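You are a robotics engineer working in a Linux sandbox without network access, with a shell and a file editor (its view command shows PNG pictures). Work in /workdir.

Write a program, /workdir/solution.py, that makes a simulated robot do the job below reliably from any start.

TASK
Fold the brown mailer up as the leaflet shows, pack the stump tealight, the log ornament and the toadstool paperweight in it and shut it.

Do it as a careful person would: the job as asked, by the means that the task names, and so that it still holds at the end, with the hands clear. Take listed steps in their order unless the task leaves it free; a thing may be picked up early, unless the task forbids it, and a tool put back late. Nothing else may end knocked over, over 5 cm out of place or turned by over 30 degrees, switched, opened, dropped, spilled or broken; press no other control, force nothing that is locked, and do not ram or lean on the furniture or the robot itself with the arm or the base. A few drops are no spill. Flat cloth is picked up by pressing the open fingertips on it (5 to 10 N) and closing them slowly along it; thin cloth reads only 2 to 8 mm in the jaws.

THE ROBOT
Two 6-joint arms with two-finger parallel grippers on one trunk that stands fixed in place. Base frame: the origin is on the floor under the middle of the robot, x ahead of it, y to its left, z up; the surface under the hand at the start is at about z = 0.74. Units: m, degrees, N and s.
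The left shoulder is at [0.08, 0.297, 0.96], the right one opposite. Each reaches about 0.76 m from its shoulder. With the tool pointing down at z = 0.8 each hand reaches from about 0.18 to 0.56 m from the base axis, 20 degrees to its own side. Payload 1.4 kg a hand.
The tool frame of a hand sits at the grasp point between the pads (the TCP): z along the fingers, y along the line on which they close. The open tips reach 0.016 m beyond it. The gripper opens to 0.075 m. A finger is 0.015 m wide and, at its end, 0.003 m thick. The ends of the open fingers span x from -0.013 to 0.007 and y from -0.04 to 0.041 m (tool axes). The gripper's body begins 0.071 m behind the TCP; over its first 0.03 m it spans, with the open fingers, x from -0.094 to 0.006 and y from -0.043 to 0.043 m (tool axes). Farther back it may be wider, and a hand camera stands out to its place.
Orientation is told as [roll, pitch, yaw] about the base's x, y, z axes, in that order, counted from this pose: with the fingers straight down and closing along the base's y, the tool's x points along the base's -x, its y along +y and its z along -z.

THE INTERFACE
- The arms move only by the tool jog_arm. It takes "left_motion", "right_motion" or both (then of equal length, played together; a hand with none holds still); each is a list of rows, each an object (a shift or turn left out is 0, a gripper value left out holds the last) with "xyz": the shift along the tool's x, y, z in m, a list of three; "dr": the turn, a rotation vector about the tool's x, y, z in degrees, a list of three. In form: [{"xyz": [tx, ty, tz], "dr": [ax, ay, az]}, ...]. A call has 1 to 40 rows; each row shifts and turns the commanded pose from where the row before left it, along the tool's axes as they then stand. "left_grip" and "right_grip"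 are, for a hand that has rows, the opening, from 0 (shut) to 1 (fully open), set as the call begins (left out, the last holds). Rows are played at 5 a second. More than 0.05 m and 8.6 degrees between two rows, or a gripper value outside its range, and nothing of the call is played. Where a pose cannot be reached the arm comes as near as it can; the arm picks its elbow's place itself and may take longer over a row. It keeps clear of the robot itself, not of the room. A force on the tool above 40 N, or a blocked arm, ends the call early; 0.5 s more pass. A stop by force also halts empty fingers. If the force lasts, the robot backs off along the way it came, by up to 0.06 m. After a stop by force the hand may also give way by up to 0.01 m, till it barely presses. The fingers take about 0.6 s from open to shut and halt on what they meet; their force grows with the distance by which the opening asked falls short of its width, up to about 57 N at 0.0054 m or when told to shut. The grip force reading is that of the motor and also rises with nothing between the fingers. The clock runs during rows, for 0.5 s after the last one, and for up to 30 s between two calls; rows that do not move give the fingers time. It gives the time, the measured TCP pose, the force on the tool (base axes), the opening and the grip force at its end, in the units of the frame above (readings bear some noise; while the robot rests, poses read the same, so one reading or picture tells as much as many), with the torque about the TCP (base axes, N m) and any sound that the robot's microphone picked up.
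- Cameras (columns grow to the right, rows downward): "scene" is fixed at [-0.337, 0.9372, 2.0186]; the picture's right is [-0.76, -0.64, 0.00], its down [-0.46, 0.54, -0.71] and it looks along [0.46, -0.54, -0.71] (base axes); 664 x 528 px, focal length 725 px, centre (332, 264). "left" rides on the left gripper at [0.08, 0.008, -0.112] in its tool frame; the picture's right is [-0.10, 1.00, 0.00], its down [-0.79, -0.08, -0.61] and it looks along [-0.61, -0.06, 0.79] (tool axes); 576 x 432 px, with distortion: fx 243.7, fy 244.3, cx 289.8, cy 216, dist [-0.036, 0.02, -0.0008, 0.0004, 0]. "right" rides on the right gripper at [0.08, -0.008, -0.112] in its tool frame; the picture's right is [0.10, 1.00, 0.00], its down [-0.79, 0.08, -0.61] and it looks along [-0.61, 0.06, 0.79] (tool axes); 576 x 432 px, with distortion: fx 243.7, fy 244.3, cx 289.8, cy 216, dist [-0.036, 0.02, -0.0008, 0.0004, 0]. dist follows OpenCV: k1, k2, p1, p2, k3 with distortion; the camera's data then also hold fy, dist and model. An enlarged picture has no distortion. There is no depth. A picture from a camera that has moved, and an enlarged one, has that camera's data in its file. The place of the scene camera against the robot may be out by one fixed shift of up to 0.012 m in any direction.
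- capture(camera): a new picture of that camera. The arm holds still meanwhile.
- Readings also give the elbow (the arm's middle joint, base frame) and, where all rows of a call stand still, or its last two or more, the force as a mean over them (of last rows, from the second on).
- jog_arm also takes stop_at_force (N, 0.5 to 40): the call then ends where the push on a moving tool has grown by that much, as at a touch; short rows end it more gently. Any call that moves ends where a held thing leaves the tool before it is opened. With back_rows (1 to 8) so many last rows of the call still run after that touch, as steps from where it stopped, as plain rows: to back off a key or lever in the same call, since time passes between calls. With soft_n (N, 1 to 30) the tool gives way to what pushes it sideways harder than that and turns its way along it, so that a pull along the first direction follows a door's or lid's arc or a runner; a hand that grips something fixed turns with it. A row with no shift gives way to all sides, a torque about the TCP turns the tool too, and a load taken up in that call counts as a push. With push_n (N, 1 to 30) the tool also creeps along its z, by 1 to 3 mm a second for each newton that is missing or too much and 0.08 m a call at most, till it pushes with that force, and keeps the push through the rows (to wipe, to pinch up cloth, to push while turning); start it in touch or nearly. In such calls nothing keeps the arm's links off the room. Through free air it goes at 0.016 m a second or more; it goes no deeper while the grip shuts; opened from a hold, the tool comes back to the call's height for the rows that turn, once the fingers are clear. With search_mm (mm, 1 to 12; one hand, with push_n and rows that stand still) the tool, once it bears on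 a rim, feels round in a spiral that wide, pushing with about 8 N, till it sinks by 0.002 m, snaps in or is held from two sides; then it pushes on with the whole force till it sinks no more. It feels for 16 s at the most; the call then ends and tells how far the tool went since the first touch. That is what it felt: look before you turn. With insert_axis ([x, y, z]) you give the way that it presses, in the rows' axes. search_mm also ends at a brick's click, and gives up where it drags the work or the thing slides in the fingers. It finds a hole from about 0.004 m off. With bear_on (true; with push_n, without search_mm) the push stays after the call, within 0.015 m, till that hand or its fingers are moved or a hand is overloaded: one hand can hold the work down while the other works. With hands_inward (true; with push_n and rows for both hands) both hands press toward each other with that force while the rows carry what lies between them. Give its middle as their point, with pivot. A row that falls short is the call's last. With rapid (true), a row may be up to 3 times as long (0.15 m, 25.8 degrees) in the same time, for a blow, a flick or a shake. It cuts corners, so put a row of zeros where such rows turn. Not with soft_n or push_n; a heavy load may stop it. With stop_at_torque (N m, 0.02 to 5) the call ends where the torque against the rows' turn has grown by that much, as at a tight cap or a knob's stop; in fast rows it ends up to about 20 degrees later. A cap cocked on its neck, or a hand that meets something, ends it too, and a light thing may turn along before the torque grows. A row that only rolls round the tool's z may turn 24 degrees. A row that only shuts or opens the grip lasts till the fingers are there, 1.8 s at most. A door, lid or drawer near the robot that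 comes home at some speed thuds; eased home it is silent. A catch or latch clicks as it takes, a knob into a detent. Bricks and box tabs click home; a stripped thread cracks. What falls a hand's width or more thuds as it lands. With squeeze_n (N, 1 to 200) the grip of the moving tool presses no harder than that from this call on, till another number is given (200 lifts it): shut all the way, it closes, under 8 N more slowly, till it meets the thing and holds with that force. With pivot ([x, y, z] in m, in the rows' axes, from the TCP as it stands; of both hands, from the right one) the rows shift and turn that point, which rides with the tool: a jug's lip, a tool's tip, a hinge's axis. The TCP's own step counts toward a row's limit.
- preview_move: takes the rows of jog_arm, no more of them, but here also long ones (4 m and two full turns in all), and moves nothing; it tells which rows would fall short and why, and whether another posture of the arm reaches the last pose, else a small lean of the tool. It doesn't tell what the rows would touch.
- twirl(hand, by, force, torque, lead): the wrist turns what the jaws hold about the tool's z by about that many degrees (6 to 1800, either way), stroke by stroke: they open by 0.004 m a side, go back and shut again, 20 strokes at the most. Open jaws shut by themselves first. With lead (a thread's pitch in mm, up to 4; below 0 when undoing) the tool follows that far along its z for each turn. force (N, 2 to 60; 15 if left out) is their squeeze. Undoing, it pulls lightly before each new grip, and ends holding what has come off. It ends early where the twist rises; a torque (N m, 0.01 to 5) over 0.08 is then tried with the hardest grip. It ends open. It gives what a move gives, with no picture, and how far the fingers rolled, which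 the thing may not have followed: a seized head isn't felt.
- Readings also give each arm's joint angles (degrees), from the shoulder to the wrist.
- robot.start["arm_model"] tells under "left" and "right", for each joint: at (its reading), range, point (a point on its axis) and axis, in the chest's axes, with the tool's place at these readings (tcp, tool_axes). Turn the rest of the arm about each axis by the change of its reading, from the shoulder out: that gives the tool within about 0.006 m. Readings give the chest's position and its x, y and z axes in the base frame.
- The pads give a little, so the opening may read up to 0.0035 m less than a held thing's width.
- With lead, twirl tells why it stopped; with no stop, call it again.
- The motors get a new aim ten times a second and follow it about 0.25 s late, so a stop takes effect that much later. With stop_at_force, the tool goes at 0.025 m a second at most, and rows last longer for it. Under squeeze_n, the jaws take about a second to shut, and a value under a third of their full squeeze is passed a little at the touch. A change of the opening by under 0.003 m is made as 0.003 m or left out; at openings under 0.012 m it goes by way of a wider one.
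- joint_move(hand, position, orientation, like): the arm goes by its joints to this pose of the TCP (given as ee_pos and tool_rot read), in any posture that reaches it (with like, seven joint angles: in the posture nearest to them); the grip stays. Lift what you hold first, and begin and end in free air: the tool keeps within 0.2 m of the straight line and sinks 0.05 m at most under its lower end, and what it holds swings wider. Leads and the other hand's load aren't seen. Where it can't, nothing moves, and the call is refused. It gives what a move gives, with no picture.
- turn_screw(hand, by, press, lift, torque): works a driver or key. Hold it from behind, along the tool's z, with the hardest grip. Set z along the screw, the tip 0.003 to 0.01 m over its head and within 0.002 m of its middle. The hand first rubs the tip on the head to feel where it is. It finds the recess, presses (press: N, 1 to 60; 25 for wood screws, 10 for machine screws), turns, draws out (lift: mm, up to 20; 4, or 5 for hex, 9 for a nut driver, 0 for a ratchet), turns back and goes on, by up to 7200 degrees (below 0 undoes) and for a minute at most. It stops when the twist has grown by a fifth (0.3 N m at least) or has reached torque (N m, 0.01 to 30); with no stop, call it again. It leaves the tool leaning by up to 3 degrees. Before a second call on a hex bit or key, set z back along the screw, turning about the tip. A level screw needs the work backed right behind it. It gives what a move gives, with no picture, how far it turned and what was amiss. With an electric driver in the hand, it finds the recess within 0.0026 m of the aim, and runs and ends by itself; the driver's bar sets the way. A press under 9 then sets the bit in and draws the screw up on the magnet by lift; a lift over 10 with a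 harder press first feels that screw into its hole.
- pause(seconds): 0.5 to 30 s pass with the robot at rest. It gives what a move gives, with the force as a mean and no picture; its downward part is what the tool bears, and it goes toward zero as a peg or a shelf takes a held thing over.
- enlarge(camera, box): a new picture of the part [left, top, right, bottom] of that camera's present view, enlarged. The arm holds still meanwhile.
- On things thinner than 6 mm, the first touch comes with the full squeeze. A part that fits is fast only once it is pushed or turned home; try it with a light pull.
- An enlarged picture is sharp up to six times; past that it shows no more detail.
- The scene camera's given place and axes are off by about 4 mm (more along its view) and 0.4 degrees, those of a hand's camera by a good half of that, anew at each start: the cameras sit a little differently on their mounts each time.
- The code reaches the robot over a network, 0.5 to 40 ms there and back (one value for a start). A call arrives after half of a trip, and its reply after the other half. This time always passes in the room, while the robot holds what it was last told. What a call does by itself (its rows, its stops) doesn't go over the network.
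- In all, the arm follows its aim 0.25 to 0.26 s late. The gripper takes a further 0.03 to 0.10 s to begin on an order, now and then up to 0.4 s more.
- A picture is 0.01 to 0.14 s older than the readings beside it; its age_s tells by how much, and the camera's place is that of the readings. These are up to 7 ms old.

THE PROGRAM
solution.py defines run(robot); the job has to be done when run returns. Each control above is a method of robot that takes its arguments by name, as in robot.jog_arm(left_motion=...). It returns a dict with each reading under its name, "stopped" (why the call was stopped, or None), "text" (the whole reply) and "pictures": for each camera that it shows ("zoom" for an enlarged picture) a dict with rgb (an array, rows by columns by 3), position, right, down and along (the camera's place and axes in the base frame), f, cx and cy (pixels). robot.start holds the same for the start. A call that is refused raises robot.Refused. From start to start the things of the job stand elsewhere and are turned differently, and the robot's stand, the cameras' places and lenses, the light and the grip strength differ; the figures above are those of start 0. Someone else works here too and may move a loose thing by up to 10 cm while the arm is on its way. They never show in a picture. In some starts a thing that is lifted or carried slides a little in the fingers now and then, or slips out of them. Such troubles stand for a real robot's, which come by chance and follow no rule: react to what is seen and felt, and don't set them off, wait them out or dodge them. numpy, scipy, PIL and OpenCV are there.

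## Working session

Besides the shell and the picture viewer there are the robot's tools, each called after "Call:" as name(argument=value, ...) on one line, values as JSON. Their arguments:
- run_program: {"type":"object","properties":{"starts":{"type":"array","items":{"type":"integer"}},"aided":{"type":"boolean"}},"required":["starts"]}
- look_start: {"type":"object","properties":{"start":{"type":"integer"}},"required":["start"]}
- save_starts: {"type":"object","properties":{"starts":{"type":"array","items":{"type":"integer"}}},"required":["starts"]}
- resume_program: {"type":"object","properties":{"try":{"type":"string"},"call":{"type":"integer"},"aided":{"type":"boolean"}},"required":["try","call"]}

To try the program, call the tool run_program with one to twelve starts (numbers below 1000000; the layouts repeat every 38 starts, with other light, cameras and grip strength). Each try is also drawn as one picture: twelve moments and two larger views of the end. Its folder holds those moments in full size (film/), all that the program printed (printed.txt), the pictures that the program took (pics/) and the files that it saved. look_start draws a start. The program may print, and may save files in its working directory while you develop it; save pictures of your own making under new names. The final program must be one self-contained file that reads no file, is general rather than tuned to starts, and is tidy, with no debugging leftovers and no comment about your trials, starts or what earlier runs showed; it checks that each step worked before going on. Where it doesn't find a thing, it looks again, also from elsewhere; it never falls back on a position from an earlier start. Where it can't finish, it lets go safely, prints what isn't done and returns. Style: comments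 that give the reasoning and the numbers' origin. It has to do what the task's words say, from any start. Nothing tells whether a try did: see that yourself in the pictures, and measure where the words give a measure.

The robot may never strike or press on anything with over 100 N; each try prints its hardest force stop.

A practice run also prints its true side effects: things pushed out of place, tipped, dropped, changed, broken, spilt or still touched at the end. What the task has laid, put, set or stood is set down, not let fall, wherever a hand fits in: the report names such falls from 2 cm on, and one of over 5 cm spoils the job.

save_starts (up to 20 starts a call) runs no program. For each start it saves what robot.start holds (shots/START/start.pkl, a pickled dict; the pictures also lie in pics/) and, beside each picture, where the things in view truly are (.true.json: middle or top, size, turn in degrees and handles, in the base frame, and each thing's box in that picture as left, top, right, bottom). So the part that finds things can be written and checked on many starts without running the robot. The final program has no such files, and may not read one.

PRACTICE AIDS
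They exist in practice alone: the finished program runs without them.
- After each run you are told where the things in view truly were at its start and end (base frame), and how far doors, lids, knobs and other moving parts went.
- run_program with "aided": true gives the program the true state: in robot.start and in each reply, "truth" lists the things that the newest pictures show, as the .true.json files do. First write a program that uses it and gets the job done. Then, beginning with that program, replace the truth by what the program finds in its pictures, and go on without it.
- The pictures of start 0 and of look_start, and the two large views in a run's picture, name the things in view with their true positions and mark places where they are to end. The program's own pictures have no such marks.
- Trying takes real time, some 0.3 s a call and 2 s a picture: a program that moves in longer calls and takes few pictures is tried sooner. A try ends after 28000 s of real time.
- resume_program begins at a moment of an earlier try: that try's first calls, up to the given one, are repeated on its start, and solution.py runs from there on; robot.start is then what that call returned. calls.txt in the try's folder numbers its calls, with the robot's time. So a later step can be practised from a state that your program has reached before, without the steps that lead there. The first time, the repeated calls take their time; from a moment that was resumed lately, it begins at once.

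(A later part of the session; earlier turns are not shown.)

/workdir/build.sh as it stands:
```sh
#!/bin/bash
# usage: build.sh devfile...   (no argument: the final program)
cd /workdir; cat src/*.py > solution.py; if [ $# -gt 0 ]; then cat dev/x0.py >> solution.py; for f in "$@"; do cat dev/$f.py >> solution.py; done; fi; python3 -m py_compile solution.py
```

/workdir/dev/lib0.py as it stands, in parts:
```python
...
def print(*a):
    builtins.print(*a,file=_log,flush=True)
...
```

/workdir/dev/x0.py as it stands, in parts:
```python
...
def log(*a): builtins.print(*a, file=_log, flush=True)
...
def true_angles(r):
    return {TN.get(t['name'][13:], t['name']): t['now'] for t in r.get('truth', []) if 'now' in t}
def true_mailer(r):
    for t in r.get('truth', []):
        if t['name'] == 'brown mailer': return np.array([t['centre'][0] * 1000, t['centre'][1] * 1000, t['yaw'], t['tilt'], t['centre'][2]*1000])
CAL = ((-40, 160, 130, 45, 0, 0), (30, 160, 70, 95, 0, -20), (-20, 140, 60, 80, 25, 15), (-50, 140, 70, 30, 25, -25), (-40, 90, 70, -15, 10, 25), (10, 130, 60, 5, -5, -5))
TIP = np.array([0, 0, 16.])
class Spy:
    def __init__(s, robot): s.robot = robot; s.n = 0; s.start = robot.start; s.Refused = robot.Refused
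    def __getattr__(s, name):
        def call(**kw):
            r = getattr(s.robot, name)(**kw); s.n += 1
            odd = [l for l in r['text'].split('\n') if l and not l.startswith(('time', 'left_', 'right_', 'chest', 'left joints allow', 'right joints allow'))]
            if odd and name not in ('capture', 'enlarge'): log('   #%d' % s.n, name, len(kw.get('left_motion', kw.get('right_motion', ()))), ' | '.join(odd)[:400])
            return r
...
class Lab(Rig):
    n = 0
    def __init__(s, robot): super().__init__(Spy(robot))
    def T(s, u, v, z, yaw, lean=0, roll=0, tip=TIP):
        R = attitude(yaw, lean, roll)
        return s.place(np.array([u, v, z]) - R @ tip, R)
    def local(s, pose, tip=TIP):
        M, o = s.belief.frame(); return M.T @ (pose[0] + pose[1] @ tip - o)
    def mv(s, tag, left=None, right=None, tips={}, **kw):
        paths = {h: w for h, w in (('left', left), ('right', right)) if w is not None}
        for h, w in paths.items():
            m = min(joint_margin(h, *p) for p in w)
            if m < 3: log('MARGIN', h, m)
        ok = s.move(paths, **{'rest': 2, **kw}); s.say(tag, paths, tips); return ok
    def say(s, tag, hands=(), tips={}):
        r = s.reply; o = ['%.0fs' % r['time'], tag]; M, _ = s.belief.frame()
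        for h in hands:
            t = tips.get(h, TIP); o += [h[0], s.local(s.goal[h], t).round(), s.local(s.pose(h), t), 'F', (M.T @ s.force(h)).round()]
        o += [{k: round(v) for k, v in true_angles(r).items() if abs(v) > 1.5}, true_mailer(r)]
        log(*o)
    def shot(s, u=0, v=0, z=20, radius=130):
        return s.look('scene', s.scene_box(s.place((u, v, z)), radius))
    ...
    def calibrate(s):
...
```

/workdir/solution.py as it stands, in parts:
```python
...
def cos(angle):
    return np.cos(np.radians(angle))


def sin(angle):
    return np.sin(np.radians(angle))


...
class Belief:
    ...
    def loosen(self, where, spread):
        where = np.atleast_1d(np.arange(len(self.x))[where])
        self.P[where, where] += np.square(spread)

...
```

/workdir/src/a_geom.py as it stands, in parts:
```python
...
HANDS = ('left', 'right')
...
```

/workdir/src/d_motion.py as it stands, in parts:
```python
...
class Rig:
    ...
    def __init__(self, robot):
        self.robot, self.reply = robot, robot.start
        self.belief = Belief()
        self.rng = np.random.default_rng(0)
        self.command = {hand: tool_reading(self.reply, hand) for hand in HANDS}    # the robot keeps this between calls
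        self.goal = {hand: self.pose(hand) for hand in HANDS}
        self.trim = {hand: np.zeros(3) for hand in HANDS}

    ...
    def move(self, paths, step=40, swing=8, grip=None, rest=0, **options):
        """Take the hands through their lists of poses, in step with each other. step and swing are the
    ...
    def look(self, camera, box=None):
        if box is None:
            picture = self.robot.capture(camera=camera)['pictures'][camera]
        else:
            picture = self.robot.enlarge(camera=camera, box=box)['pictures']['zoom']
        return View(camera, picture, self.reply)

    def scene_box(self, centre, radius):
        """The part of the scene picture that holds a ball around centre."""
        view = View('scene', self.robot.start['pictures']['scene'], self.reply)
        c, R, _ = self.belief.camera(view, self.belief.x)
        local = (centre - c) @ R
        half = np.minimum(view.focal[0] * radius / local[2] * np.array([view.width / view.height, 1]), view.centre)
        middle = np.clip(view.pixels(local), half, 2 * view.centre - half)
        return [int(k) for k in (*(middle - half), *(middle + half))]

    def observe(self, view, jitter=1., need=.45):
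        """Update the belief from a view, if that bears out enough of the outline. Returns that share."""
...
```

Call:
run_program(starts=[22,26], aided=true)

```text
start 22: the program ran to its end; ended at 42 s after 40 calls; force stops 0; side effects: mailer is still touched; picture: runs/016_start22/film.png
truly, at the start (base frame, m): brown mailer middle [0.407, 0.004, 0.741], turned -101.0 degrees; stump tealight middle [0.324, 0.222, 0.75], turned 47.0 degrees; brown mailer inside top [0.411, 0.003, 0.743], turned -101.0 degrees; log ornament middle [0.447, 0.277, 0.75], turned -112.0 degrees; toadstool paperweight middle [0.598, -0.297, 0.75], turned -25.0 degrees; brown mailer left front ear middle [0.348, 0.131, 0.741], turned to -0.0 degrees (shut 90.0, open 0.0); brown mailer right front ear middle [0.304, -0.092, 0.741], turned to -0.0 degrees (shut 90.0, open 0.0); brown mailer front wall middle [0.325, 0.02, 0.741], turned to 0.0 degrees (shut 90.0, open 0.0); brown mailer left outer wall middle [0.43, 0.125, 0.741], turned to -0.0 degrees (shut 90.0, open 0.0); brown mailer left wall top middle [0.437, 0.157, 0.741], turned to 0.0 degrees (shut 90.0, open 0.0); brown mailer left inner wall middle [0.443, 0.189, 0.741], turned to 0.0 degrees (shut 90.0, open 0.0); brown mailer right outer wall middle [0.383, -0.117, 0.741], turned to -0.0 degrees (shut 90.0, open 0.0); brown mailer right wall top middle [0.377, -0.149, 0.741], turned to 0.0 degrees (shut 90.0, open 0.0); brown mailer right inner wall middle [0.371, -0.181, 0.741], turned to 0.0 degrees (shut 90.0, open 0.0); brown mailer left back ear middle [0.509, 0.1, 0.741], turned to 0.0 degrees (shut 90.0, open 0.0); brown mailer right back ear middle [0.466, -0.123, 0.741], turned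 to 0.0 degrees (shut 90.0, open 0.0)
truly, at the end (base frame, m): brown mailer middle [0.407, 0.004, 0.741], turned -101.0 degrees; stump tealight middle [0.324, 0.222, 0.75], turned 47.0 degrees; brown mailer inside top [0.411, 0.003, 0.743], turned -101.0 degrees; log ornament middle [0.447, 0.277, 0.75], turned -112.0 degrees; toadstool paperweight middle [0.598, -0.297, 0.75], turned -25.0 degrees; brown mailer right inner wall middle [0.373, -0.172, 0.763], turned to 41.1 degrees (shut 90.0, open 0.0); brown mailer left outer wall middle [0.431, 0.125, 0.742], turned to 0.0 degrees (shut 90.0, open 0.0); brown mailer right wall top middle [0.377, -0.149, 0.742], turned to 5.2 degrees (shut 90.0, open 0.0); brown mailer front wall middle [0.325, 0.02, 0.742], turned to 0.0 degrees (shut 90.0, open 0.0); brown mailer back wall middle [0.489, -0.012, 0.741], turned to 0.0 degrees (shut 90.0, open 0.0); brown mailer left front ear middle [0.348, 0.131, 0.742], turned to 0.0 degrees (shut 90.0, open 0.0); brown mailer left back ear middle [0.51, 0.1, 0.742], turned to 0.0 degrees (shut 90.0, open 0.0); brown mailer left wall top middle [0.437, 0.157, 0.742], turned to -0.0 degrees (shut 90.0, open 0.0); brown mailer right outer wall middle [0.383, -0.117, 0.741], turned to -0.0 degrees (shut 90.0, open 0.0); brown mailer left inner wall middle [0.443, 0.188, 0.742], turned to -0.0 degrees (shut 90.0, open 0.0); brown mailer right front ear middle [0.305, -0.092, 0.742], turned to -0.0 degrees (shut 90.0, open 0.0)
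truly, parts that move: brown mailer left front ear turns from 90 (shut) to 0 (open) degrees: -0 at the start, -0 to -0 on the way, 0 at the end; brown mailer right front ear turns from 90 (shut) to 0 (open) degrees: -0 at the start, -0 to -0 on the way, -0 at the end; brown mailer front wall turns from 90 (shut) to 0 (open) degrees: 0 at the start, 0 to 0 on the way, 0 at the end; brown mailer left outer wall turns from 90 (shut) to 0 (open) degrees: -0 at the start, -0 to -0 on the way, 0 at the end; brown mailer left wall top turns from 90 (shut) to 0 (open) degrees: 0 at the start, 0 to 0 on the way, -0 at the end; brown mailer left inner wall turns from 90 (shut) to 0 (open) degrees: 0 at the start, 0 to 0 on the way, -0 at the end; brown mailer right outer wall turns from 90 (shut) to 0 (open) degrees: -0 at the start, -0 to 5.4 on the way, -0 at the end; brown mailer right wall top turns from 90 (shut) to 0 (open) degrees: 0 at the start, 0 to 24.1 on the way, 5.2 at the end

start 26: the program ran to its end; ended at 38 s after 38 calls; force stops 0; side effects: mailer is still touched; picture: runs/016_start26/film.png
truly, at the start (base frame, m): brown mailer middle [0.385, 0.05, 0.741], turned -97.0 degrees; stump tealight middle [0.339, 0.505, 0.75], turned -36.0 degrees; brown mailer inside top [0.389, 0.05, 0.743], turned -97.0 degrees; log ornament middle [0.329, 0.342, 0.75], turned -90.0 degrees; toadstool paperweight middle [0.46, -0.2, 0.75], turned 174.0 degrees; resin scale middle [0.43, -0.67, 0.887], turned -90.0 degrees; brown mailer left front ear middle [0.317, 0.172, 0.741], turned to -0.0 degrees (shut 90.0, open 0.0); brown mailer left inner wall middle [0.407, 0.237, 0.741], turned to 0.0 degrees (shut 90.0, open 0.0); brown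 mailer left wall top middle [0.403, 0.205, 0.741], turned to 0.0 degrees (shut 90.0, open 0.0); brown mailer left outer wall middle [0.399, 0.172, 0.741], turned to -0.0 degrees (shut 90.0, open 0.0); brown mailer front wall middle [0.302, 0.06, 0.741], turned to 0.0 degrees (shut 90.0, open 0.0); brown mailer left back ear middle [0.48, 0.153, 0.741], turned to 0.0 degrees (shut 90.0, open 0.0); brown mailer right inner wall middle [0.363, -0.137, 0.741], turned to 0.0 degrees (shut 90.0, open 0.0); brown mailer right wall top middle [0.367, -0.105, 0.741], turned to 0.0 degrees (shut 90.0, open 0.0); brown mailer back wall middle [0.468, 0.04, 0.741], turned to -0.0 degrees (shut 90.0, open 0.0); brown mailer left lid wing middle [0.562, 0.134, 0.741], turned to 0.0 degrees (shut 90.0, open 0.0)
truly, at the end (base frame, m): brown mailer middle [0.397, 0.045, 0.741], turned -96.0 degrees; stump tealight middle [0.339, 0.505, 0.75], turned -36.0 degrees; brown mailer inside top [0.4, 0.044, 0.743], turned -96.0 degrees; log ornament middle [0.329, 0.342, 0.75], turned -90.0 degrees; toadstool paperweight middle [0.46, -0.2, 0.75], turned 174.0 degrees; brown mailer back wall middle [0.48, 0.036, 0.741], turned to 0.0 degrees (shut 90.0, open 0.0); brown mailer front wall middle [0.314, 0.053, 0.742], turned to 0.7 degrees (shut 90.0, open 0.0); brown mailer right front ear middle [0.303, -0.06, 0.742], turned to 0.0 degrees (shut 90.0, open 0.0); brown mailer right back ear middle [0.466, -0.077, 0.742], turned to 0.1 degrees (shut 90.0, open 0.0); brown mailer right outer wall middle [0.384, -0.078, 0.741], turned to 0.0 degrees (shut 90.0, open 0.0); brown mailer lid middle [0.561, 0.028, 0.742], turned to 0.0 degrees (shut 90.0, open 0.0); brown mailer right wall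 top middle [0.38, -0.11, 0.742], turned to -0.0 degrees (shut 90.0, open 0.0); brown mailer left back ear middle [0.49, 0.149, 0.742], turned to 0.0 degrees (shut 90.0, open 0.0); brown mailer left outer wall middle [0.409, 0.167, 0.742], turned to 0.0 degrees (shut 90.0, open 0.0); brown mailer left front ear middle [0.327, 0.166, 0.742], turned to 0.0 degrees (shut 90.0, open 0.0); brown mailer right lid wing middle [0.551, -0.075, 0.742], turned to 0.0 degrees (shut 90.0, open 0.0)
truly, parts that move: brown mailer left front ear turns from 90 (shut) to 0 (open) degrees: -0 at the start, -0 to -0 on the way, 0 at the end; brown mailer left inner wall turns from 90 (shut) to 0 (open) degrees: 0 at the start, 0 to 0 on the way, 0 at the end; brown mailer left wall top turns from 90 (shut) to 0 (open) degrees: 0 at the start, 0 to 0 on the way, 0 at the end; brown mailer left outer wall turns from 90 (shut) to 0 (open) degrees: -0 at the start, -0 to -0 on the way, 0 at the end; brown mailer front wall turns from 90 (shut) to 0 (open) degrees: 0 at the start, 0 to 0.8 on the way, 0.7 at the end; brown mailer left back ear turns from 90 (shut) to 0 (open) degrees: 0 at the start, 0 to 0 on the way, 0 at the end; brown mailer right inner wall turns from 90 (shut) to 0 (open) degrees: 0 at the start, 0 to 0 on the way, -0 at the end; brown mailer right wall top turns from 90 (shut) to 0 (open) degrees: 0 at the start, 0 to 0 on the way, -0 at the end
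```

```bash
cd /workdir && cat runs/016*/log.txt | grep -v '^cal' | cut -c1-220
```

```text
blank [ 412.    8. -102.] 0.61939305 0.574468085106383 0.6400709219858156 [ 407.    4. -101.    0.  741.]
mailer [ 418.5    5.6 -101.3] [ 407.    4. -101.    0.  741.]
19s up l [-40.  -0.  80.] [-41.7  -0.1  77.2] F [0. 1. 0.] r [217.  -0.  86.] [216.9  -0.2  84.7] F [-1.  2. -0.] {} [ 407.    4. -101.    0.  741.]
21s down l [-40.  -0. -12.] [-42.    1.5   8.3] F [-2. -4.  9.] {} [ 407.    4. -101.    0.  741.]
24s touch r [224.  -0.   0.] [225.8   2.4   2.5] F [ 0. -0.  1.] {} [ 407.    4. -101.    0.  741.]
25s in r [198.  -0.   4.] [215.4  -1.5   1.5] F [ 5. -0.  2.] {} [ 407.    4. -101.    0.  741.]
28s lift r [194.  -0.  31.] [213.1  -1.3  23.1] F [ 4.  1. -1.] {'inner+': 5, 'top+': 5, 'outer+': 5} [ 407.    4. -101.    0.  741.]
28s on r [185.  -0.  42.] [209.   -1.3  33.8] F [ 4. -0.  0.] {'inner+': 10, 'top+': 10, 'outer+': 5} [ 407.    4. -101.    0.  741.]
29s on r [175.  -0.  50.] [202.5  -1.5  42.3] F [5. 0. 0.] {'inner+': 16, 'top+': 18, 'outer+': 3} [ 407.    4. -101.    0.  741.]
30s on r [163.  -0.  55.] [191.6  -1.7  49.8] F [6. 0. 4.] {'inner+': 29, 'top+': 24} [ 407.    4. -101.    0.  741.]
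32s on r [148.  -0.  55.] [164.7  -2.   60.6] F [ 3. -0.  4.] {'inner+': 66, 'top+': 18} [ 407.    4. -101.    0.  741.]
33s on r [133.  -0.  52.] [136.4  -1.6  56.6] F [ 1. -1.  3.] {'inner+': 95, 'top+': 19} [ 407.    4. -101.    0.  741.]
34s on r [118.  -0.  50.] [124.1  -2.   51.4] F [ 2. -1.  0.] {'inner+': 108, 'top+': 19} [ 407.    4. -101.    0.  741.]
36s off r [233.  -0.  30.] [233.6   0.7  31.2] F [-0.  1.  0.] {'inner+': 41, 'top+': 5} [ 407.    4. -101.    0.  741.]
42s wait {'inner+': 41, 'top+': 5} [ 407.    4. -101.    0.  741.]
blank [384.  36. -96.] 0.9281432 0.8014184397163121 0.8634751773049646 [385.  50. -97.   0. 741.]
mailer [385.7  46.8 -97. ] [385.  50. -97.   0. 741.]
19s up l [-25.  35.  80.] [-26.2  34.2  76.9] F [0. 1. 0.] r [ 126. -113.   86.] [ 127.5 -113.5   84.8] F [-1.  0. -0.] {} [385.  50. -97.   0. 741.]
21s down l [ 25.  35. -12.] [27.6 39.3  8.9] F [-2. -2.  8.] {} [387.  48. -97.   0. 741.]
24s touch r [  25. -119.    0.] [  23.5 -118.2    3.9] F [ 0. -1.  3.] {} [387.  48. -97.   0. 741.]
25s in r [ 25. -93.   4.] [  25.7 -104.4    4. ] F [ 1. -1.  0.] {} [394.  46. -97.   0. 742.]
28s lift r [ 25. -89.  20.] [ 24.  -94.2  16.6] F [-1.  0. -1.] {} [396.  45. -96.   0. 741.]
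28s on r [ 25. -89.  26.] [ 25.5 -92.6  22.2] F [ 1. -1. -1.] {} [396.  45. -96.   0. 741.]
29s on r [ 25. -84.  31.] [ 26.2 -87.2  28.6] F [ 0.  0. -0.] {} [396.  45. -96.   0. 741.]
30s on r [ 25. -79.  36.] [ 26.1 -80.1  33. ] F [-0. -0. -1.] {} [396.  45. -96.   0. 741.]
31s on r [ 25. -72.  40.] [ 26.5 -73.   36.8] F [0. 0. 0.] {} [396.  45. -96.   0. 741.]
33s off r [  25. -120.   25.] [  26.8 -120.4   22.3] F [-1.  1. -0.] {} [396.  45. -96.   0. 741.]
38s wait {} [397.  45. -96.   0. 741.]
```

```bash
cd /workdir && python3 - <<'E'
s=open('dev/x0.py').read()
s=s.replace("    def T(s,","""    def mark(s, name):
        log('MARK', name, s.robot.n)
        pickle.dump({'n': s.robot.n, **{k: v for k, v in s.__dict__.items() if k not in ('robot', 'reply', 'last_fit', 'belief')}, 'call': s.robot.n, 'belief': s.belief.__dict__, 'scene0': {**s.scene0, 'rgb': s.scene0['rgb'] * 0}}, open('mark_%s.pkl' % name, 'wb'))
    def restore(s):
        import zlib, base64
        d = pickle.loads(zlib.decompress(base64.b64decode(STATE))); s.belief.__dict__.update(d.pop('belief')); s.robot.n = d.pop('call'); s.__dict__.update(d)
    def T(s,""",1)
s=s.replace("def __init__(s, robot): super().__init__(Spy(robot))","def __init__(s, robot):\n        super().__init__(Spy(robot))\n        if STATE: s.restore()")
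s=s.replace("TIP = np","STATE = None\nTIP = np",1)
open('dev/x0.py','w').write(s)
s=open('src/d_motion.py').read()
s=s.replace("self.robot.start['pictures']['scene']","self.scene0").replace("        self.rng =","        self.scene0 = robot.start.get('pictures', {}).get('scene')\n        self.rng =")
open('src/d_motion.py','w').write(s)
E
cat > resume.sh <<'E'
#!/bin/bash
# usage: resume.sh runprefix mark devfile...
cd /workdir; r=$(ls -d runs/$1* | head -1); m=$2; shift; shift; ./build.sh "$@"
python3 - <<F
import zlib,base64,pickle
b=open('$r/mark_$m.pkl','rb').read()
open('solution.py','a').write('\nSTATE=%r\n'%base64.b64encode(zlib.compress(b)))
print('$r','call',pickle.loads(b)['call'])
F
E
chmod +x resume.sh
cat > dev/x1.py <<'E'
def run(robot):
    s = Lab(robot); s.calibrate(); T = s.T; s.mark('cal')
    y = true_mailer(robot.start)[1]
    def relook():
        s.belief.loosen(s.belief.at['mailer'], [3, 3, 1]); s.observe(s.look('right')); s.look('scene')
    if y < 10:      # side wall
        A = np.array([0, -12.5, 18]); tips = {'right': A}; L = 124.2; c = 65.7
        def at(x, z, roll=20, A=A): return T(93.3 + x, 0, z, 90, 0, roll, A)
        s.mv('up', [T(-40, 0, 80, 20, 20)], [T(228, 0, 80, 90, 0, 20, A)], grip={'right': 25})
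        s.mv('down', [T(-40, 0, 15, 20, 20), T(-40, 0, -22, 20, 20)])
        top = 15; name = 'inner+'
    else:
        A = np.array([0, 12.5, 18]); tips = {'right': A}; L = 59; c = 0
        def at(x, z, roll=20, A=A): return T(25, -54 - x, z, 180, 25, -roll, A)
        s.mv('up', [T(-25, 35, 80, 10, 30, 0)], [T(120, -122, 80, 150, 20, -20, A)], grip={'right': 25})
        s.mv('down', [T(25, 35, 80, 10, 30), T(25, 35, 15, 10, 30), T(25, 35, 0, 10, 30), T(20, 22, -25, 10, 30)])
        top = 25; name = 'front'
    def arc(th, r, roll=20, dz=0): return at(r * cos(th), 1 + dz + r * sin(th), roll)
    roll, pre = 20, 22
    s.move({'right': [arc(0, L + 20, roll, 30), arc(0, L + 6, roll, 12)]}); relook()
    s.mv('touch', None, [arc(0, L + 6, roll, -1)], tips, step=7)
    s.mv('in', None, [arc(0, L - pre * k / 3, roll, z) for k, z in ((1, 0), (2, 1), (3, 2), (3, 3))], tips, step=7, rest=0)
    s.mv('lift', None, [arc(0, L - pre, roll, z) for z in (4, 5, 7)] + [arc(t, L - pre, roll, 3) for t in np.linspace(top / 3, top, 4)], tips, step=8)
    if y < 10:
        s.mv('on', None, [at(92, 42), at(82, 50), at(70, 55), at(62, 54)], tips, step=7, rest=0)
    else:
        for t in (35, 45, 55): s.mv('on', None, [arc(t, L - 18)], tips, step=7, rest=0)
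    s.mark('lifted')
    s.mv('off', None, [at(c + 45, 32), at(c + 70, 25)], tips, step=12)
    def tip(th, r): return at(c + r * cos(th) + 4 * sin(th), 3 + r * sin(th) - 2 * cos(th), 20, TIP)
    for th in (60, 75, 90, 105, 120, 135, 150, 165, 90):
        now = true_angles(s.reply).get(name, 0)
        if now < 8: break
        a = max(5, now - 30)
        s.mv('push%d' % th, None, [tip(a, 70), tip(a, 46)] + [tip(t, 46) for t in np.arange(th, a, -15)[::-1]], step=20, grip={'right': 0})
        if th in (90, 135): s.shot(*s.local(s.goal['right'])[:2], radius=90)
        s.mv('back', None, [tip(t, 46) for t in np.arange(th, max(5, th - 100), -15)] + [tip(max(5, th - 100), 75)], step=20)
    s.shot(*s.local(s.goal['right'])[:2], radius=90)
    s.reply = robot.pause(seconds=10); s.say('wait')
E
./build.sh x1
```

```text
(no output)
```

Call:
run_program(starts=[22,26], aided=true)

```text
start 22: the program ran to its end; ended at 43 s after 33 calls; force stops 1, the hardest at 40 N; side effects: mailer is still touched; picture: runs/017_start22/film.png
truly, at the start (base frame, m): brown mailer middle [0.407, 0.004, 0.741], turned -101.0 degrees; stump tealight middle [0.324, 0.222, 0.75], turned 47.0 degrees; brown mailer inside top [0.411, 0.003, 0.743], turned -101.0 degrees; log ornament middle [0.447, 0.277, 0.75], turned -112.0 degrees; toadstool paperweight middle [0.598, -0.297, 0.75], turned -25.0 degrees; brown mailer left front ear middle [0.348, 0.131, 0.741], turned to -0.0 degrees (shut 90.0, open 0.0); brown mailer right front ear middle [0.304, -0.092, 0.741], turned to -0.0 degrees (shut 90.0, open 0.0); brown mailer front wall middle [0.325, 0.02, 0.741], turned to 0.0 degrees (shut 90.0, open 0.0); brown mailer left outer wall middle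 [0.43, 0.125, 0.741], turned to -0.0 degrees (shut 90.0, open 0.0); brown mailer left wall top middle [0.437, 0.157, 0.741], turned to 0.0 degrees (shut 90.0, open 0.0); brown mailer left inner wall middle [0.443, 0.189, 0.741], turned to 0.0 degrees (shut 90.0, open 0.0); brown mailer right outer wall middle [0.383, -0.117, 0.741], turned to -0.0 degrees (shut 90.0, open 0.0); brown mailer right wall top middle [0.377, -0.149, 0.741], turned to 0.0 degrees (shut 90.0, open 0.0); brown mailer right inner wall middle [0.371, -0.181, 0.741], turned to 0.0 degrees (shut 90.0, open 0.0); brown mailer left back ear middle [0.509, 0.1, 0.741], turned to 0.0 degrees (shut 90.0, open 0.0); brown mailer right back ear middle [0.466, -0.123, 0.741], turned to 0.0 degrees (shut 90.0, open 0.0)
truly, at the end (base frame, m): brown mailer middle [0.41, 0.018, 0.741], turned -103.0 degrees; stump tealight middle [0.324, 0.222, 0.75], turned 47.0 degrees; brown mailer inside top [0.414, 0.017, 0.743], turned -103.0 degrees; log ornament middle [0.447, 0.277, 0.75], turned -112.0 degrees; toadstool paperweight middle [0.598, -0.297, 0.75], turned -25.0 degrees; brown mailer right inner wall middle [0.368, -0.165, 0.742], turned to -0.0 degrees (shut 90.0, open 0.0); brown mailer front wall middle [0.329, 0.037, 0.742], turned to 0.0 degrees (shut 90.0, open 0.0); brown mailer right wall top middle [0.375, -0.134, 0.742], turned to -0.0 degrees (shut 90.0, open 0.0); brown mailer back wall middle [0.492, 0.0, 0.741], turned to -0.0 degrees (shut 90.0, open 0.0); brown mailer left outer wall middle [0.438, 0.138, 0.741], turned to 0.0 degrees (shut 90.0, open 0.0); brown mailer left front ear middle [0.356, 0.147, 0.742], turned to 0.0 degrees (shut 90.0, open 0.0); brown mailer left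 back ear middle [0.516, 0.111, 0.742], turned to 0.0 degrees (shut 90.0, open 0.0); brown mailer right outer wall middle [0.383, -0.102, 0.742], turned to 0.0 degrees (shut 90.0, open 0.0); brown mailer left wall top middle [0.445, 0.17, 0.741], turned to -0.0 degrees (shut 90.0, open 0.0); brown mailer right back ear middle [0.465, -0.111, 0.742], turned to 0.0 degrees (shut 90.0, open 0.0); brown mailer right front ear middle [0.305, -0.074, 0.742], turned to 0.0 degrees (shut 90.0, open 0.0)
truly, parts that move: brown mailer left front ear turns from 90 (shut) to 0 (open) degrees: -0 at the start, -0 to -0 on the way, 0 at the end; brown mailer right front ear turns from 90 (shut) to 0 (open) degrees: -0 at the start, -0 to -0 on the way, 0 at the end; brown mailer front wall turns from 90 (shut) to 0 (open) degrees: 0 at the start, 0 to 0 on the way, 0 at the end; brown mailer left outer wall turns from 90 (shut) to 0 (open) degrees: -0 at the start, -0 to -0 on the way, 0 at the end; brown mailer left wall top turns from 90 (shut) to 0 (open) degrees: 0 at the start, 0 to 0 on the way, -0 at the end; brown mailer left inner wall turns from 90 (shut) to 0 (open) degrees: 0 at the start, 0 to 0 on the way, -0 at the end; brown mailer right outer wall turns from 90 (shut) to 0 (open) degrees: -0 at the start, -0 to -0 on the way, 0 at the end; brown mailer right wall top turns from 90 (shut) to 0 (open) degrees: 0 at the start, 0 to 0 on the way, -0 at the end

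start 26: the program ran to its end; ended at 43 s after 35 calls; force stops 0; side effects: mailer is still touched; picture: runs/017_start26/film.png
truly, at the start (base frame, m): brown mailer middle [0.385, 0.05, 0.741], turned -97.0 degrees; stump tealight middle [0.339, 0.505, 0.75], turned -36.0 degrees; brown mailer inside top [0.389, 0.05, 0.743], turned -97.0 degrees; log ornament middle [0.329, 0.342, 0.75], turned -90.0 degrees; toadstool paperweight middle [0.46, -0.2, 0.75], turned 174.0 degrees; resin scale middle [0.43, -0.67, 0.887], turned -90.0 degrees; brown mailer left front ear middle [0.317, 0.172, 0.741], turned to -0.0 degrees (shut 90.0, open 0.0); brown mailer left inner wall middle [0.407, 0.237, 0.741], turned to 0.0 degrees (shut 90.0, open 0.0); brown mailer left wall top middle [0.403, 0.205, 0.741], turned to 0.0 degrees (shut 90.0, open 0.0); brown mailer left outer wall middle [0.399, 0.172, 0.741], turned to -0.0 degrees (shut 90.0, open 0.0); brown mailer front wall middle [0.302, 0.06, 0.741], turned to 0.0 degrees (shut 90.0, open 0.0); brown mailer left back ear middle [0.48, 0.153, 0.741], turned to 0.0 degrees (shut 90.0, open 0.0); brown mailer right inner wall middle [0.363, -0.137, 0.741], turned to 0.0 degrees (shut 90.0, open 0.0); brown mailer right wall top middle [0.367, -0.105, 0.741], turned to 0.0 degrees (shut 90.0, open 0.0); brown mailer back wall middle [0.468, 0.04, 0.741], turned to -0.0 degrees (shut 90.0, open 0.0); brown mailer left lid wing middle [0.562, 0.134, 0.741], turned to 0.0 degrees (shut 90.0, open 0.0)
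truly, at the end (base frame, m): brown mailer middle [0.393, 0.045, 0.741], turned -96.0 degrees; stump tealight middle [0.339, 0.505, 0.75], turned -36.0 degrees; brown mailer inside top [0.397, 0.045, 0.743], turned -96.0 degrees; log ornament middle [0.329, 0.342, 0.75], turned -90.0 degrees; toadstool paperweight middle [0.46, -0.2, 0.75], turned 174.0 degrees; brown mailer back wall middle [0.477, 0.036, 0.741], turned to 0.0 degrees (shut 90.0, open 0.0); brown mailer front wall middle [0.311, 0.054, 0.742], turned to 1.2 degrees (shut 90.0, open 0.0); brown mailer right front ear middle [0.3, -0.059, 0.742], turned to 0.0 degrees (shut 90.0, open 0.0); brown mailer right back ear middle [0.463, -0.077, 0.742], turned to 0.0 degrees (shut 90.0, open 0.0); brown mailer right outer wall middle [0.38, -0.077, 0.741], turned to 0.0 degrees (shut 90.0, open 0.0); brown mailer lid middle [0.558, 0.027, 0.742], turned to -0.0 degrees (shut 90.0, open 0.0); brown mailer left back ear middle [0.487, 0.149, 0.742], turned to 0.0 degrees (shut 90.0, open 0.0); brown mailer right wall top middle [0.377, -0.11, 0.742], turned to -0.0 degrees (shut 90.0, open 0.0); brown mailer left outer wall middle [0.407, 0.167, 0.741], turned to 0.0 degrees (shut 90.0, open 0.0); brown mailer left front ear middle [0.324, 0.167, 0.742], turned to 0.0 degrees (shut 90.0, open 0.0); brown mailer right lid wing middle [0.547, -0.076, 0.741], turned to 0.0 degrees (shut 90.0, open 0.0)
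truly, parts that move: brown mailer left front ear turns from 90 (shut) to 0 (open) degrees: -0 at the start, -0 to -0 on the way, 0 at the end; brown mailer left inner wall turns from 90 (shut) to 0 (open) degrees: 0 at the start, 0 to 0 on the way, 0 at the end; brown mailer left wall top turns from 90 (shut) to 0 (open) degrees: 0 at the start, 0 to 0 on the way, 0 at the end; brown mailer left outer wall turns from 90 (shut) to 0 (open) degrees: -0 at the start, -0 to -0 on the way, 0 at the end; brown mailer front wall turns from 90 (shut) to 0 (open) degrees: 0 at the start, 0 to 1.2 on the way, 1.2 at the end; brown mailer left back ear turns from 90 (shut) to 0 (open) degrees: 0 at the start, 0 to 0 on the way, 0 at the end; brown mailer right inner wall turns from 90 (shut) to 0 (open) degrees: 0 at the start, 0 to 0 on the way, -0 at the end; brown mailer right wall top turns from 90 (shut) to 0 (open) degrees: 0 at the start, 0 to 0 on the way, -0 at the end
```

```bash
cd /workdir && cat runs/017*/log.txt | grep -v '^cal' | cut -c1-220
```

```text
blank [ 412.    8. -102.] 0.61939305 0.574468085106383 0.6400709219858156 [ 407.    4. -101.    0.  741.]
mailer [ 418.7    5.4 -101.3] [ 407.    4. -101.    0.  741.]
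MARK cal 21
19s up l [-40.   0.  80.] [-41.3  -0.4  77.3] F [1. 3. 0.] r [217.  -0.  86.] [217.4  -1.3  85.6] F [-1.  2. -0.] {} [ 407.    4. -101.    0.  741.]
   #23 jog_arm 5 stops so far: 1, the hardest at 40 N | stopped in row 4 (left hand): the force on the tool passed its limit at 40 N (the readings are from after the stop); the commanded pose is now the measured one
21s down l [-41.   3.  10.] [-40.8   2.5   9.8] F [-1.  1. -1.] {} [ 407.    4. -101.    0.  742.]
   #24 jog_arm 3 stops so far: 1, the hardest at 40 N
   #27 jog_arm 4 stops so far: 1, the hardest at 40 N
23s touch r [224.  -0.   0.] [225.1  -0.3   2.7] F [-0. -0.  1.] {} [ 407.    4. -101.    0.  742.]
   #28 jog_arm 7 stops so far: 1, the hardest at 40 N
25s in r [196.  -0.   4.] [198.4  -2.1   4.2] F [ 1. -1.  0.] {} [ 410.   18. -103.    0.  742.]
   #29 jog_arm 9 stops so far: 1, the hardest at 40 N
28s lift r [192.  -0.  30.] [193.6  -2.7  26.5] F [ 0. -0. -1.] {} [ 410.   18. -103.    0.  742.]
   #30 jog_arm 8 stops so far: 1, the hardest at 40 N
30s on r [155.  -0.  54.] [155.6  -1.9  54. ] F [-0.  0.  1.] {} [ 410.   18. -103.    0.  742.]
MARK lifted 30
   #31 jog_arm 10 stops so far: 1, the hardest at 40 N
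32s off r [229.  -0.  25.] [230.3  -1.6  25. ] F [-1.  1.  0.] {} [ 410.   18. -103.    0.  742.]
43s wait {} [ 410.   18. -103.    0.  741.]
blank [384.  36. -96.] 0.9281432 0.8014184397163121 0.8634751773049646 [385.  50. -97.   0. 741.]
mailer [385.2  46.6 -96.9] [385.  50. -97.   0. 741.]
MARK cal 21
19s up l [-25.  35.  80.] [-26.6  33.7  75.9] F [ 0.  0. -0.] r [ 126. -113.   86.] [ 128.1 -113.2   84.9] F [-1.  0. -0.] {} [385.  50. -97.   0. 741.]
21s down l [ 20.  22. -25.] [25.9 34.5  7.9] F [-5. -3. 19.] {} [385.  50. -97.   0. 741.]
24s touch r [  25. -119.    0.] [  25.  -119.3    4.3] F [ 1. -0.  4.] {} [385.  50. -97.   0. 741.]
26s in r [ 25. -91.   4.] [  27.9 -105.7    3.9] F [ 1. -2.  1.] {} [390.  47. -97.   0. 741.]
28s lift r [ 25. -88.  20.] [ 27.2 -93.9  14.5] F [-0. -0. -1.] {} [393.  45. -96.   0. 741.]
29s on r [ 25. -88.  25.] [ 24.9 -92.2  21. ] F [-0. -1. -1.] {} [393.  45. -96.   0. 741.]
30s on r [ 25. -83.  30.] [ 25.8 -86.5  26.3] F [ 0.  0. -0.] {} [393.  45. -96.   0. 741.]
31s on r [ 25. -78.  35.] [ 26.2 -80.7  30.4] F [-0. -0. -1.] {} [393.  45. -96.   0. 741.]
MARK lifted 32
33s off r [  25. -124.   25.] [  26.1 -124.2   23.8] F [-1.  1.  0.] {} [393.  45. -96.   0. 741.]
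43s wait {} [393.  45. -96.   0. 741.]
```

```bash
cd /workdir && python3 - <<'E'
s=open('dev/x0.py').read()
s=s.replace("'chest', 'left joints allow'","'chest', 'stops so far', 'left joints allow'")
s=s.replace("        ok = s.move(paths, **{'rest': 2, **kw}); s.say(tag, paths, tips); return ok","""        ok = s.move(paths, **{'rest': 2, **kw}); s.say(tag, paths, tips)
        with open('rec.pkl', 'ab') as f: pickle.dump((tag, dict(s.command), {k: v for k, v in s.reply.items() if k != 'truth'}), f)
        return ok""")
open('dev/x0.py','w').write(s)
s=open('dev/x1.py').read()
s=s.replace("s.mv('down', [T(-40, 0, 15, 20, 20), T(-40, 0, -22, 20, 20)])","s.move({'left': [T(-40, 0, 16, 20, 20)]}); s.mv('down', [T(-40, 0, -16, 20, 20)], step=6)")
s=s.replace("    y = true_mailer(robot.start)[1]\n","    y = true_mailer(robot.start)[1]\n    if y > 10: return ident(s)\n")
s+='''
def ident(s):
    T = s.T
    for u, v, yaw, lean, roll in ((135, 0, 0, 20, 0), (160, -30, 60, 0, 15), (130, 30, 90, 25, -20)):
        def both(du, dv, z): return [T(-u - du, v + dv, z, yaw, lean, -roll)], [T(u + du, v + dv, z, 180 - yaw, lean, roll)]
        s.move(dict(zip(HANDS, both(0, 0, 40)))); s.mv('free', *both(0, 0, 15))
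        for d in ((0, 0, -8), (0, 0, -20), (15, 0, -20), (-15, 0, -20), (0, 15, -20), (0, -15, -20), (0, -15, -30), (0, 0, -8), (0, 0, 40)):
            s.mv('p', *both(*d), step=6 if d[2] < 0 else 20)
'''
open('dev/x1.py','w').write(s)
E
./build.sh x1
```

```text
(no output)
```

Call:
run_program(starts=[22,26], aided=true)

```text
start 22: the program ran to its end; ended at 95 s after 55 calls; force stops 0; side effects: mailer is still touched; picture: runs/018_start22/film.png
truly, at the start (base frame, m): brown mailer middle [0.407, 0.004, 0.741], turned -101.0 degrees; stump tealight middle [0.324, 0.222, 0.75], turned 47.0 degrees; brown mailer inside top [0.411, 0.003, 0.743], turned -101.0 degrees; log ornament middle [0.447, 0.277, 0.75], turned -112.0 degrees; toadstool paperweight middle [0.598, -0.297, 0.75], turned -25.0 degrees; brown mailer left front ear middle [0.348, 0.131, 0.741], turned to -0.0 degrees (shut 90.0, open 0.0); brown mailer right front ear middle [0.304, -0.092, 0.741], turned to -0.0 degrees (shut 90.0, open 0.0); brown mailer front wall middle [0.325, 0.02, 0.741], turned to 0.0 degrees (shut 90.0, open 0.0); brown mailer left outer wall middle [0.43, 0.125, 0.741], turned to -0.0 degrees (shut 90.0, open 0.0); brown mailer left wall top middle [0.437, 0.157, 0.741], turned to 0.0 degrees (shut 90.0, open 0.0); brown mailer left inner wall middle [0.443, 0.189, 0.741], turned to 0.0 degrees (shut 90.0, open 0.0); brown mailer right outer wall middle [0.383, -0.117, 0.741], turned to -0.0 degrees (shut 90.0, open 0.0); brown mailer right wall top middle [0.377, -0.149, 0.741], turned to 0.0 degrees (shut 90.0, open 0.0); brown mailer right inner wall middle [0.371, -0.181, 0.741], turned to 0.0 degrees (shut 90.0, open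 0.0); brown mailer left back ear middle [0.509, 0.1, 0.741], turned to 0.0 degrees (shut 90.0, open 0.0); brown mailer right back ear middle [0.466, -0.123, 0.741], turned to 0.0 degrees (shut 90.0, open 0.0)
truly, at the end (base frame, m): brown mailer middle [0.408, 0.004, 0.741], turned -101.0 degrees; stump tealight middle [0.324, 0.222, 0.75], turned 47.0 degrees; brown mailer inside top [0.412, 0.003, 0.743], turned -101.0 degrees; log ornament middle [0.447, 0.277, 0.75], turned -112.0 degrees; toadstool paperweight middle [0.598, -0.297, 0.75], turned -25.0 degrees; brown mailer right inner wall middle [0.376, -0.154, 0.772], turned to 75.7 degrees (shut 90.0, open 0.0); brown mailer left outer wall middle [0.431, 0.124, 0.741], turned to 0.0 degrees (shut 90.0, open 0.0); brown mailer right wall top middle [0.378, -0.149, 0.743], turned to 9.5 degrees (shut 90.0, open 0.0); brown mailer front wall middle [0.326, 0.02, 0.742], turned to 0.1 degrees (shut 90.0, open 0.0); brown mailer back wall middle [0.49, -0.012, 0.741], turned to 0.0 degrees (shut 90.0, open 0.0); brown mailer left front ear middle [0.349, 0.131, 0.742], turned to 0.0 degrees (shut 90.0, open 0.0); brown mailer left back ear middle [0.51, 0.099, 0.742], turned to 0.0 degrees (shut 90.0, open 0.0); brown mailer left wall top middle [0.438, 0.157, 0.742], turned to -0.0 degrees (shut 90.0, open 0.0); brown mailer right outer wall middle [0.384, -0.117, 0.742], turned to 0.8 degrees (shut 90.0, open 0.0); brown mailer left inner wall middle [0.444, 0.188, 0.742], turned to -0.0 degrees (shut 90.0, open 0.0); brown mailer right front ear middle [0.305, -0.092, 0.742], turned to -0.0 degrees (shut 90.0, open 0.0)
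truly, parts that move: brown mailer left front ear turns from 90 (shut) to 0 (open) degrees: -0 at the start, -0 to -0 on the way, 0 at the end; brown mailer right front ear turns from 90 (shut) to 0 (open) degrees: -0 at the start, -0 to -0 on the way, -0 at the end; brown mailer front wall turns from 90 (shut) to 0 (open) degrees: 0 at the start, 0 to 0.1 on the way, 0.1 at the end; brown mailer left outer wall turns from 90 (shut) to 0 (open) degrees: -0 at the start, -0 to -0 on the way, 0 at the end; brown mailer left wall top turns from 90 (shut) to 0 (open) degrees: 0 at the start, 0 to 0 on the way, -0 at the end; brown mailer left inner wall turns from 90 (shut) to 0 (open) degrees: 0 at the start, 0 to 0 on the way, -0 at the end; brown mailer right outer wall turns from 90 (shut) to 0 (open) degrees: -0 at the start, -0.1 to 10.2 on the way, 0.8 at the end; brown mailer right wall top turns from 90 (shut) to 0 (open) degrees: 0 at the start, 0 to 23.1 on the way, 9.5 at the end

start 26: the program ran to its end; ended at 71 s after 54 calls; force stops 0; side effects: none; picture: runs/018_start26/film.png
truly, at the start (base frame, m): brown mailer middle [0.385, 0.05, 0.741], turned -97.0 degrees; stump tealight middle [0.339, 0.505, 0.75], turned -36.0 degrees; brown mailer inside top [0.389, 0.05, 0.743], turned -97.0 degrees; log ornament middle [0.329, 0.342, 0.75], turned -90.0 degrees; toadstool paperweight middle [0.46, -0.2, 0.75], turned 174.0 degrees; resin scale middle [0.43, -0.67, 0.887], turned -90.0 degrees; brown mailer left front ear middle [0.317, 0.172, 0.741], turned to -0.0 degrees (shut 90.0, open 0.0); brown mailer left inner wall middle [0.407, 0.237, 0.741], turned to 0.0 degrees (shut 90.0, open 0.0); brown mailer left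 wall top middle [0.403, 0.205, 0.741], turned to 0.0 degrees (shut 90.0, open 0.0); brown mailer left outer wall middle [0.399, 0.172, 0.741], turned to -0.0 degrees (shut 90.0, open 0.0); brown mailer front wall middle [0.302, 0.06, 0.741], turned to 0.0 degrees (shut 90.0, open 0.0); brown mailer left back ear middle [0.48, 0.153, 0.741], turned to 0.0 degrees (shut 90.0, open 0.0); brown mailer right inner wall middle [0.363, -0.137, 0.741], turned to 0.0 degrees (shut 90.0, open 0.0); brown mailer right wall top middle [0.367, -0.105, 0.741], turned to 0.0 degrees (shut 90.0, open 0.0); brown mailer back wall middle [0.468, 0.04, 0.741], turned to -0.0 degrees (shut 90.0, open 0.0); brown mailer left lid wing middle [0.562, 0.134, 0.741], turned to 0.0 degrees (shut 90.0, open 0.0)
truly, at the end (base frame, m): brown mailer middle [0.4, 0.052, 0.742], turned -98.0 degrees; brown mailer inside top [0.404, 0.051, 0.743], turned -98.0 degrees; log ornament middle [0.329, 0.342, 0.75], turned -90.0 degrees; toadstool paperweight middle [0.46, -0.2, 0.75], turned 174.0 degrees; brown mailer left outer wall middle [0.417, 0.174, 0.742], turned to -0.0 degrees (shut 90.0, open 0.0); brown mailer right outer wall middle [0.383, -0.07, 0.742], turned to -0.0 degrees (shut 90.0, open 0.0); brown mailer right wall top middle [0.378, -0.103, 0.742], turned to 0.4 degrees (shut 90.0, open 0.0); brown mailer left wall top middle [0.421, 0.206, 0.742], turned to 0.6 degrees (shut 90.0, open 0.0); brown mailer right inner wall middle [0.373, -0.134, 0.742], turned to 0.4 degrees (shut 90.0, open 0.0); brown mailer left inner wall middle [0.426, 0.238, 0.742], turned to 0.6 degrees (shut 90.0, open 0.0); brown mailer right back ear middle [0.465, -0.072, 0.742], turned to 0.0 degrees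 (shut 90.0, open 0.0); brown mailer left back ear middle [0.497, 0.153, 0.742], turned to 0.0 degrees (shut 90.0, open 0.0); brown mailer left front ear middle [0.334, 0.176, 0.742], turned to 0.0 degrees (shut 90.0, open 0.0); brown mailer right front ear middle [0.303, -0.049, 0.742], turned to 0.0 degrees (shut 90.0, open 0.0); brown mailer back wall middle [0.483, 0.04, 0.742], turned to 0.0 degrees (shut 90.0, open 0.0); brown mailer front wall middle [0.317, 0.063, 0.742], turned to 0.0 degrees (shut 90.0, open 0.0)
truly, parts that move: brown mailer left front ear turns from 90 (shut) to 0 (open) degrees: -0 at the start, -0 to -0 on the way, 0 at the end; brown mailer left inner wall turns from 90 (shut) to 0 (open) degrees: 0 at the start, 0 to 0.6 on the way, 0.6 at the end; brown mailer left wall top turns from 90 (shut) to 0 (open) degrees: 0 at the start, -0.5 to 0.9 on the way, 0.6 at the end; brown mailer left outer wall turns from 90 (shut) to 0 (open) degrees: -0 at the start, -0.1 to -0 on the way, -0 at the end; brown mailer front wall turns from 90 (shut) to 0 (open) degrees: 0 at the start, 0 to 0 on the way, 0 at the end; brown mailer left back ear turns from 90 (shut) to 0 (open) degrees: 0 at the start, 0 to 0 on the way, 0 at the end; brown mailer right inner wall turns from 90 (shut) to 0 (open) degrees: 0 at the start, 0 to 0.5 on the way, 0.4 at the end; brown mailer right wall top turns from 90 (shut) to 0 (open) degrees: 0 at the start, -0.4 to 0.9 on the way, 0.4 at the end
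```

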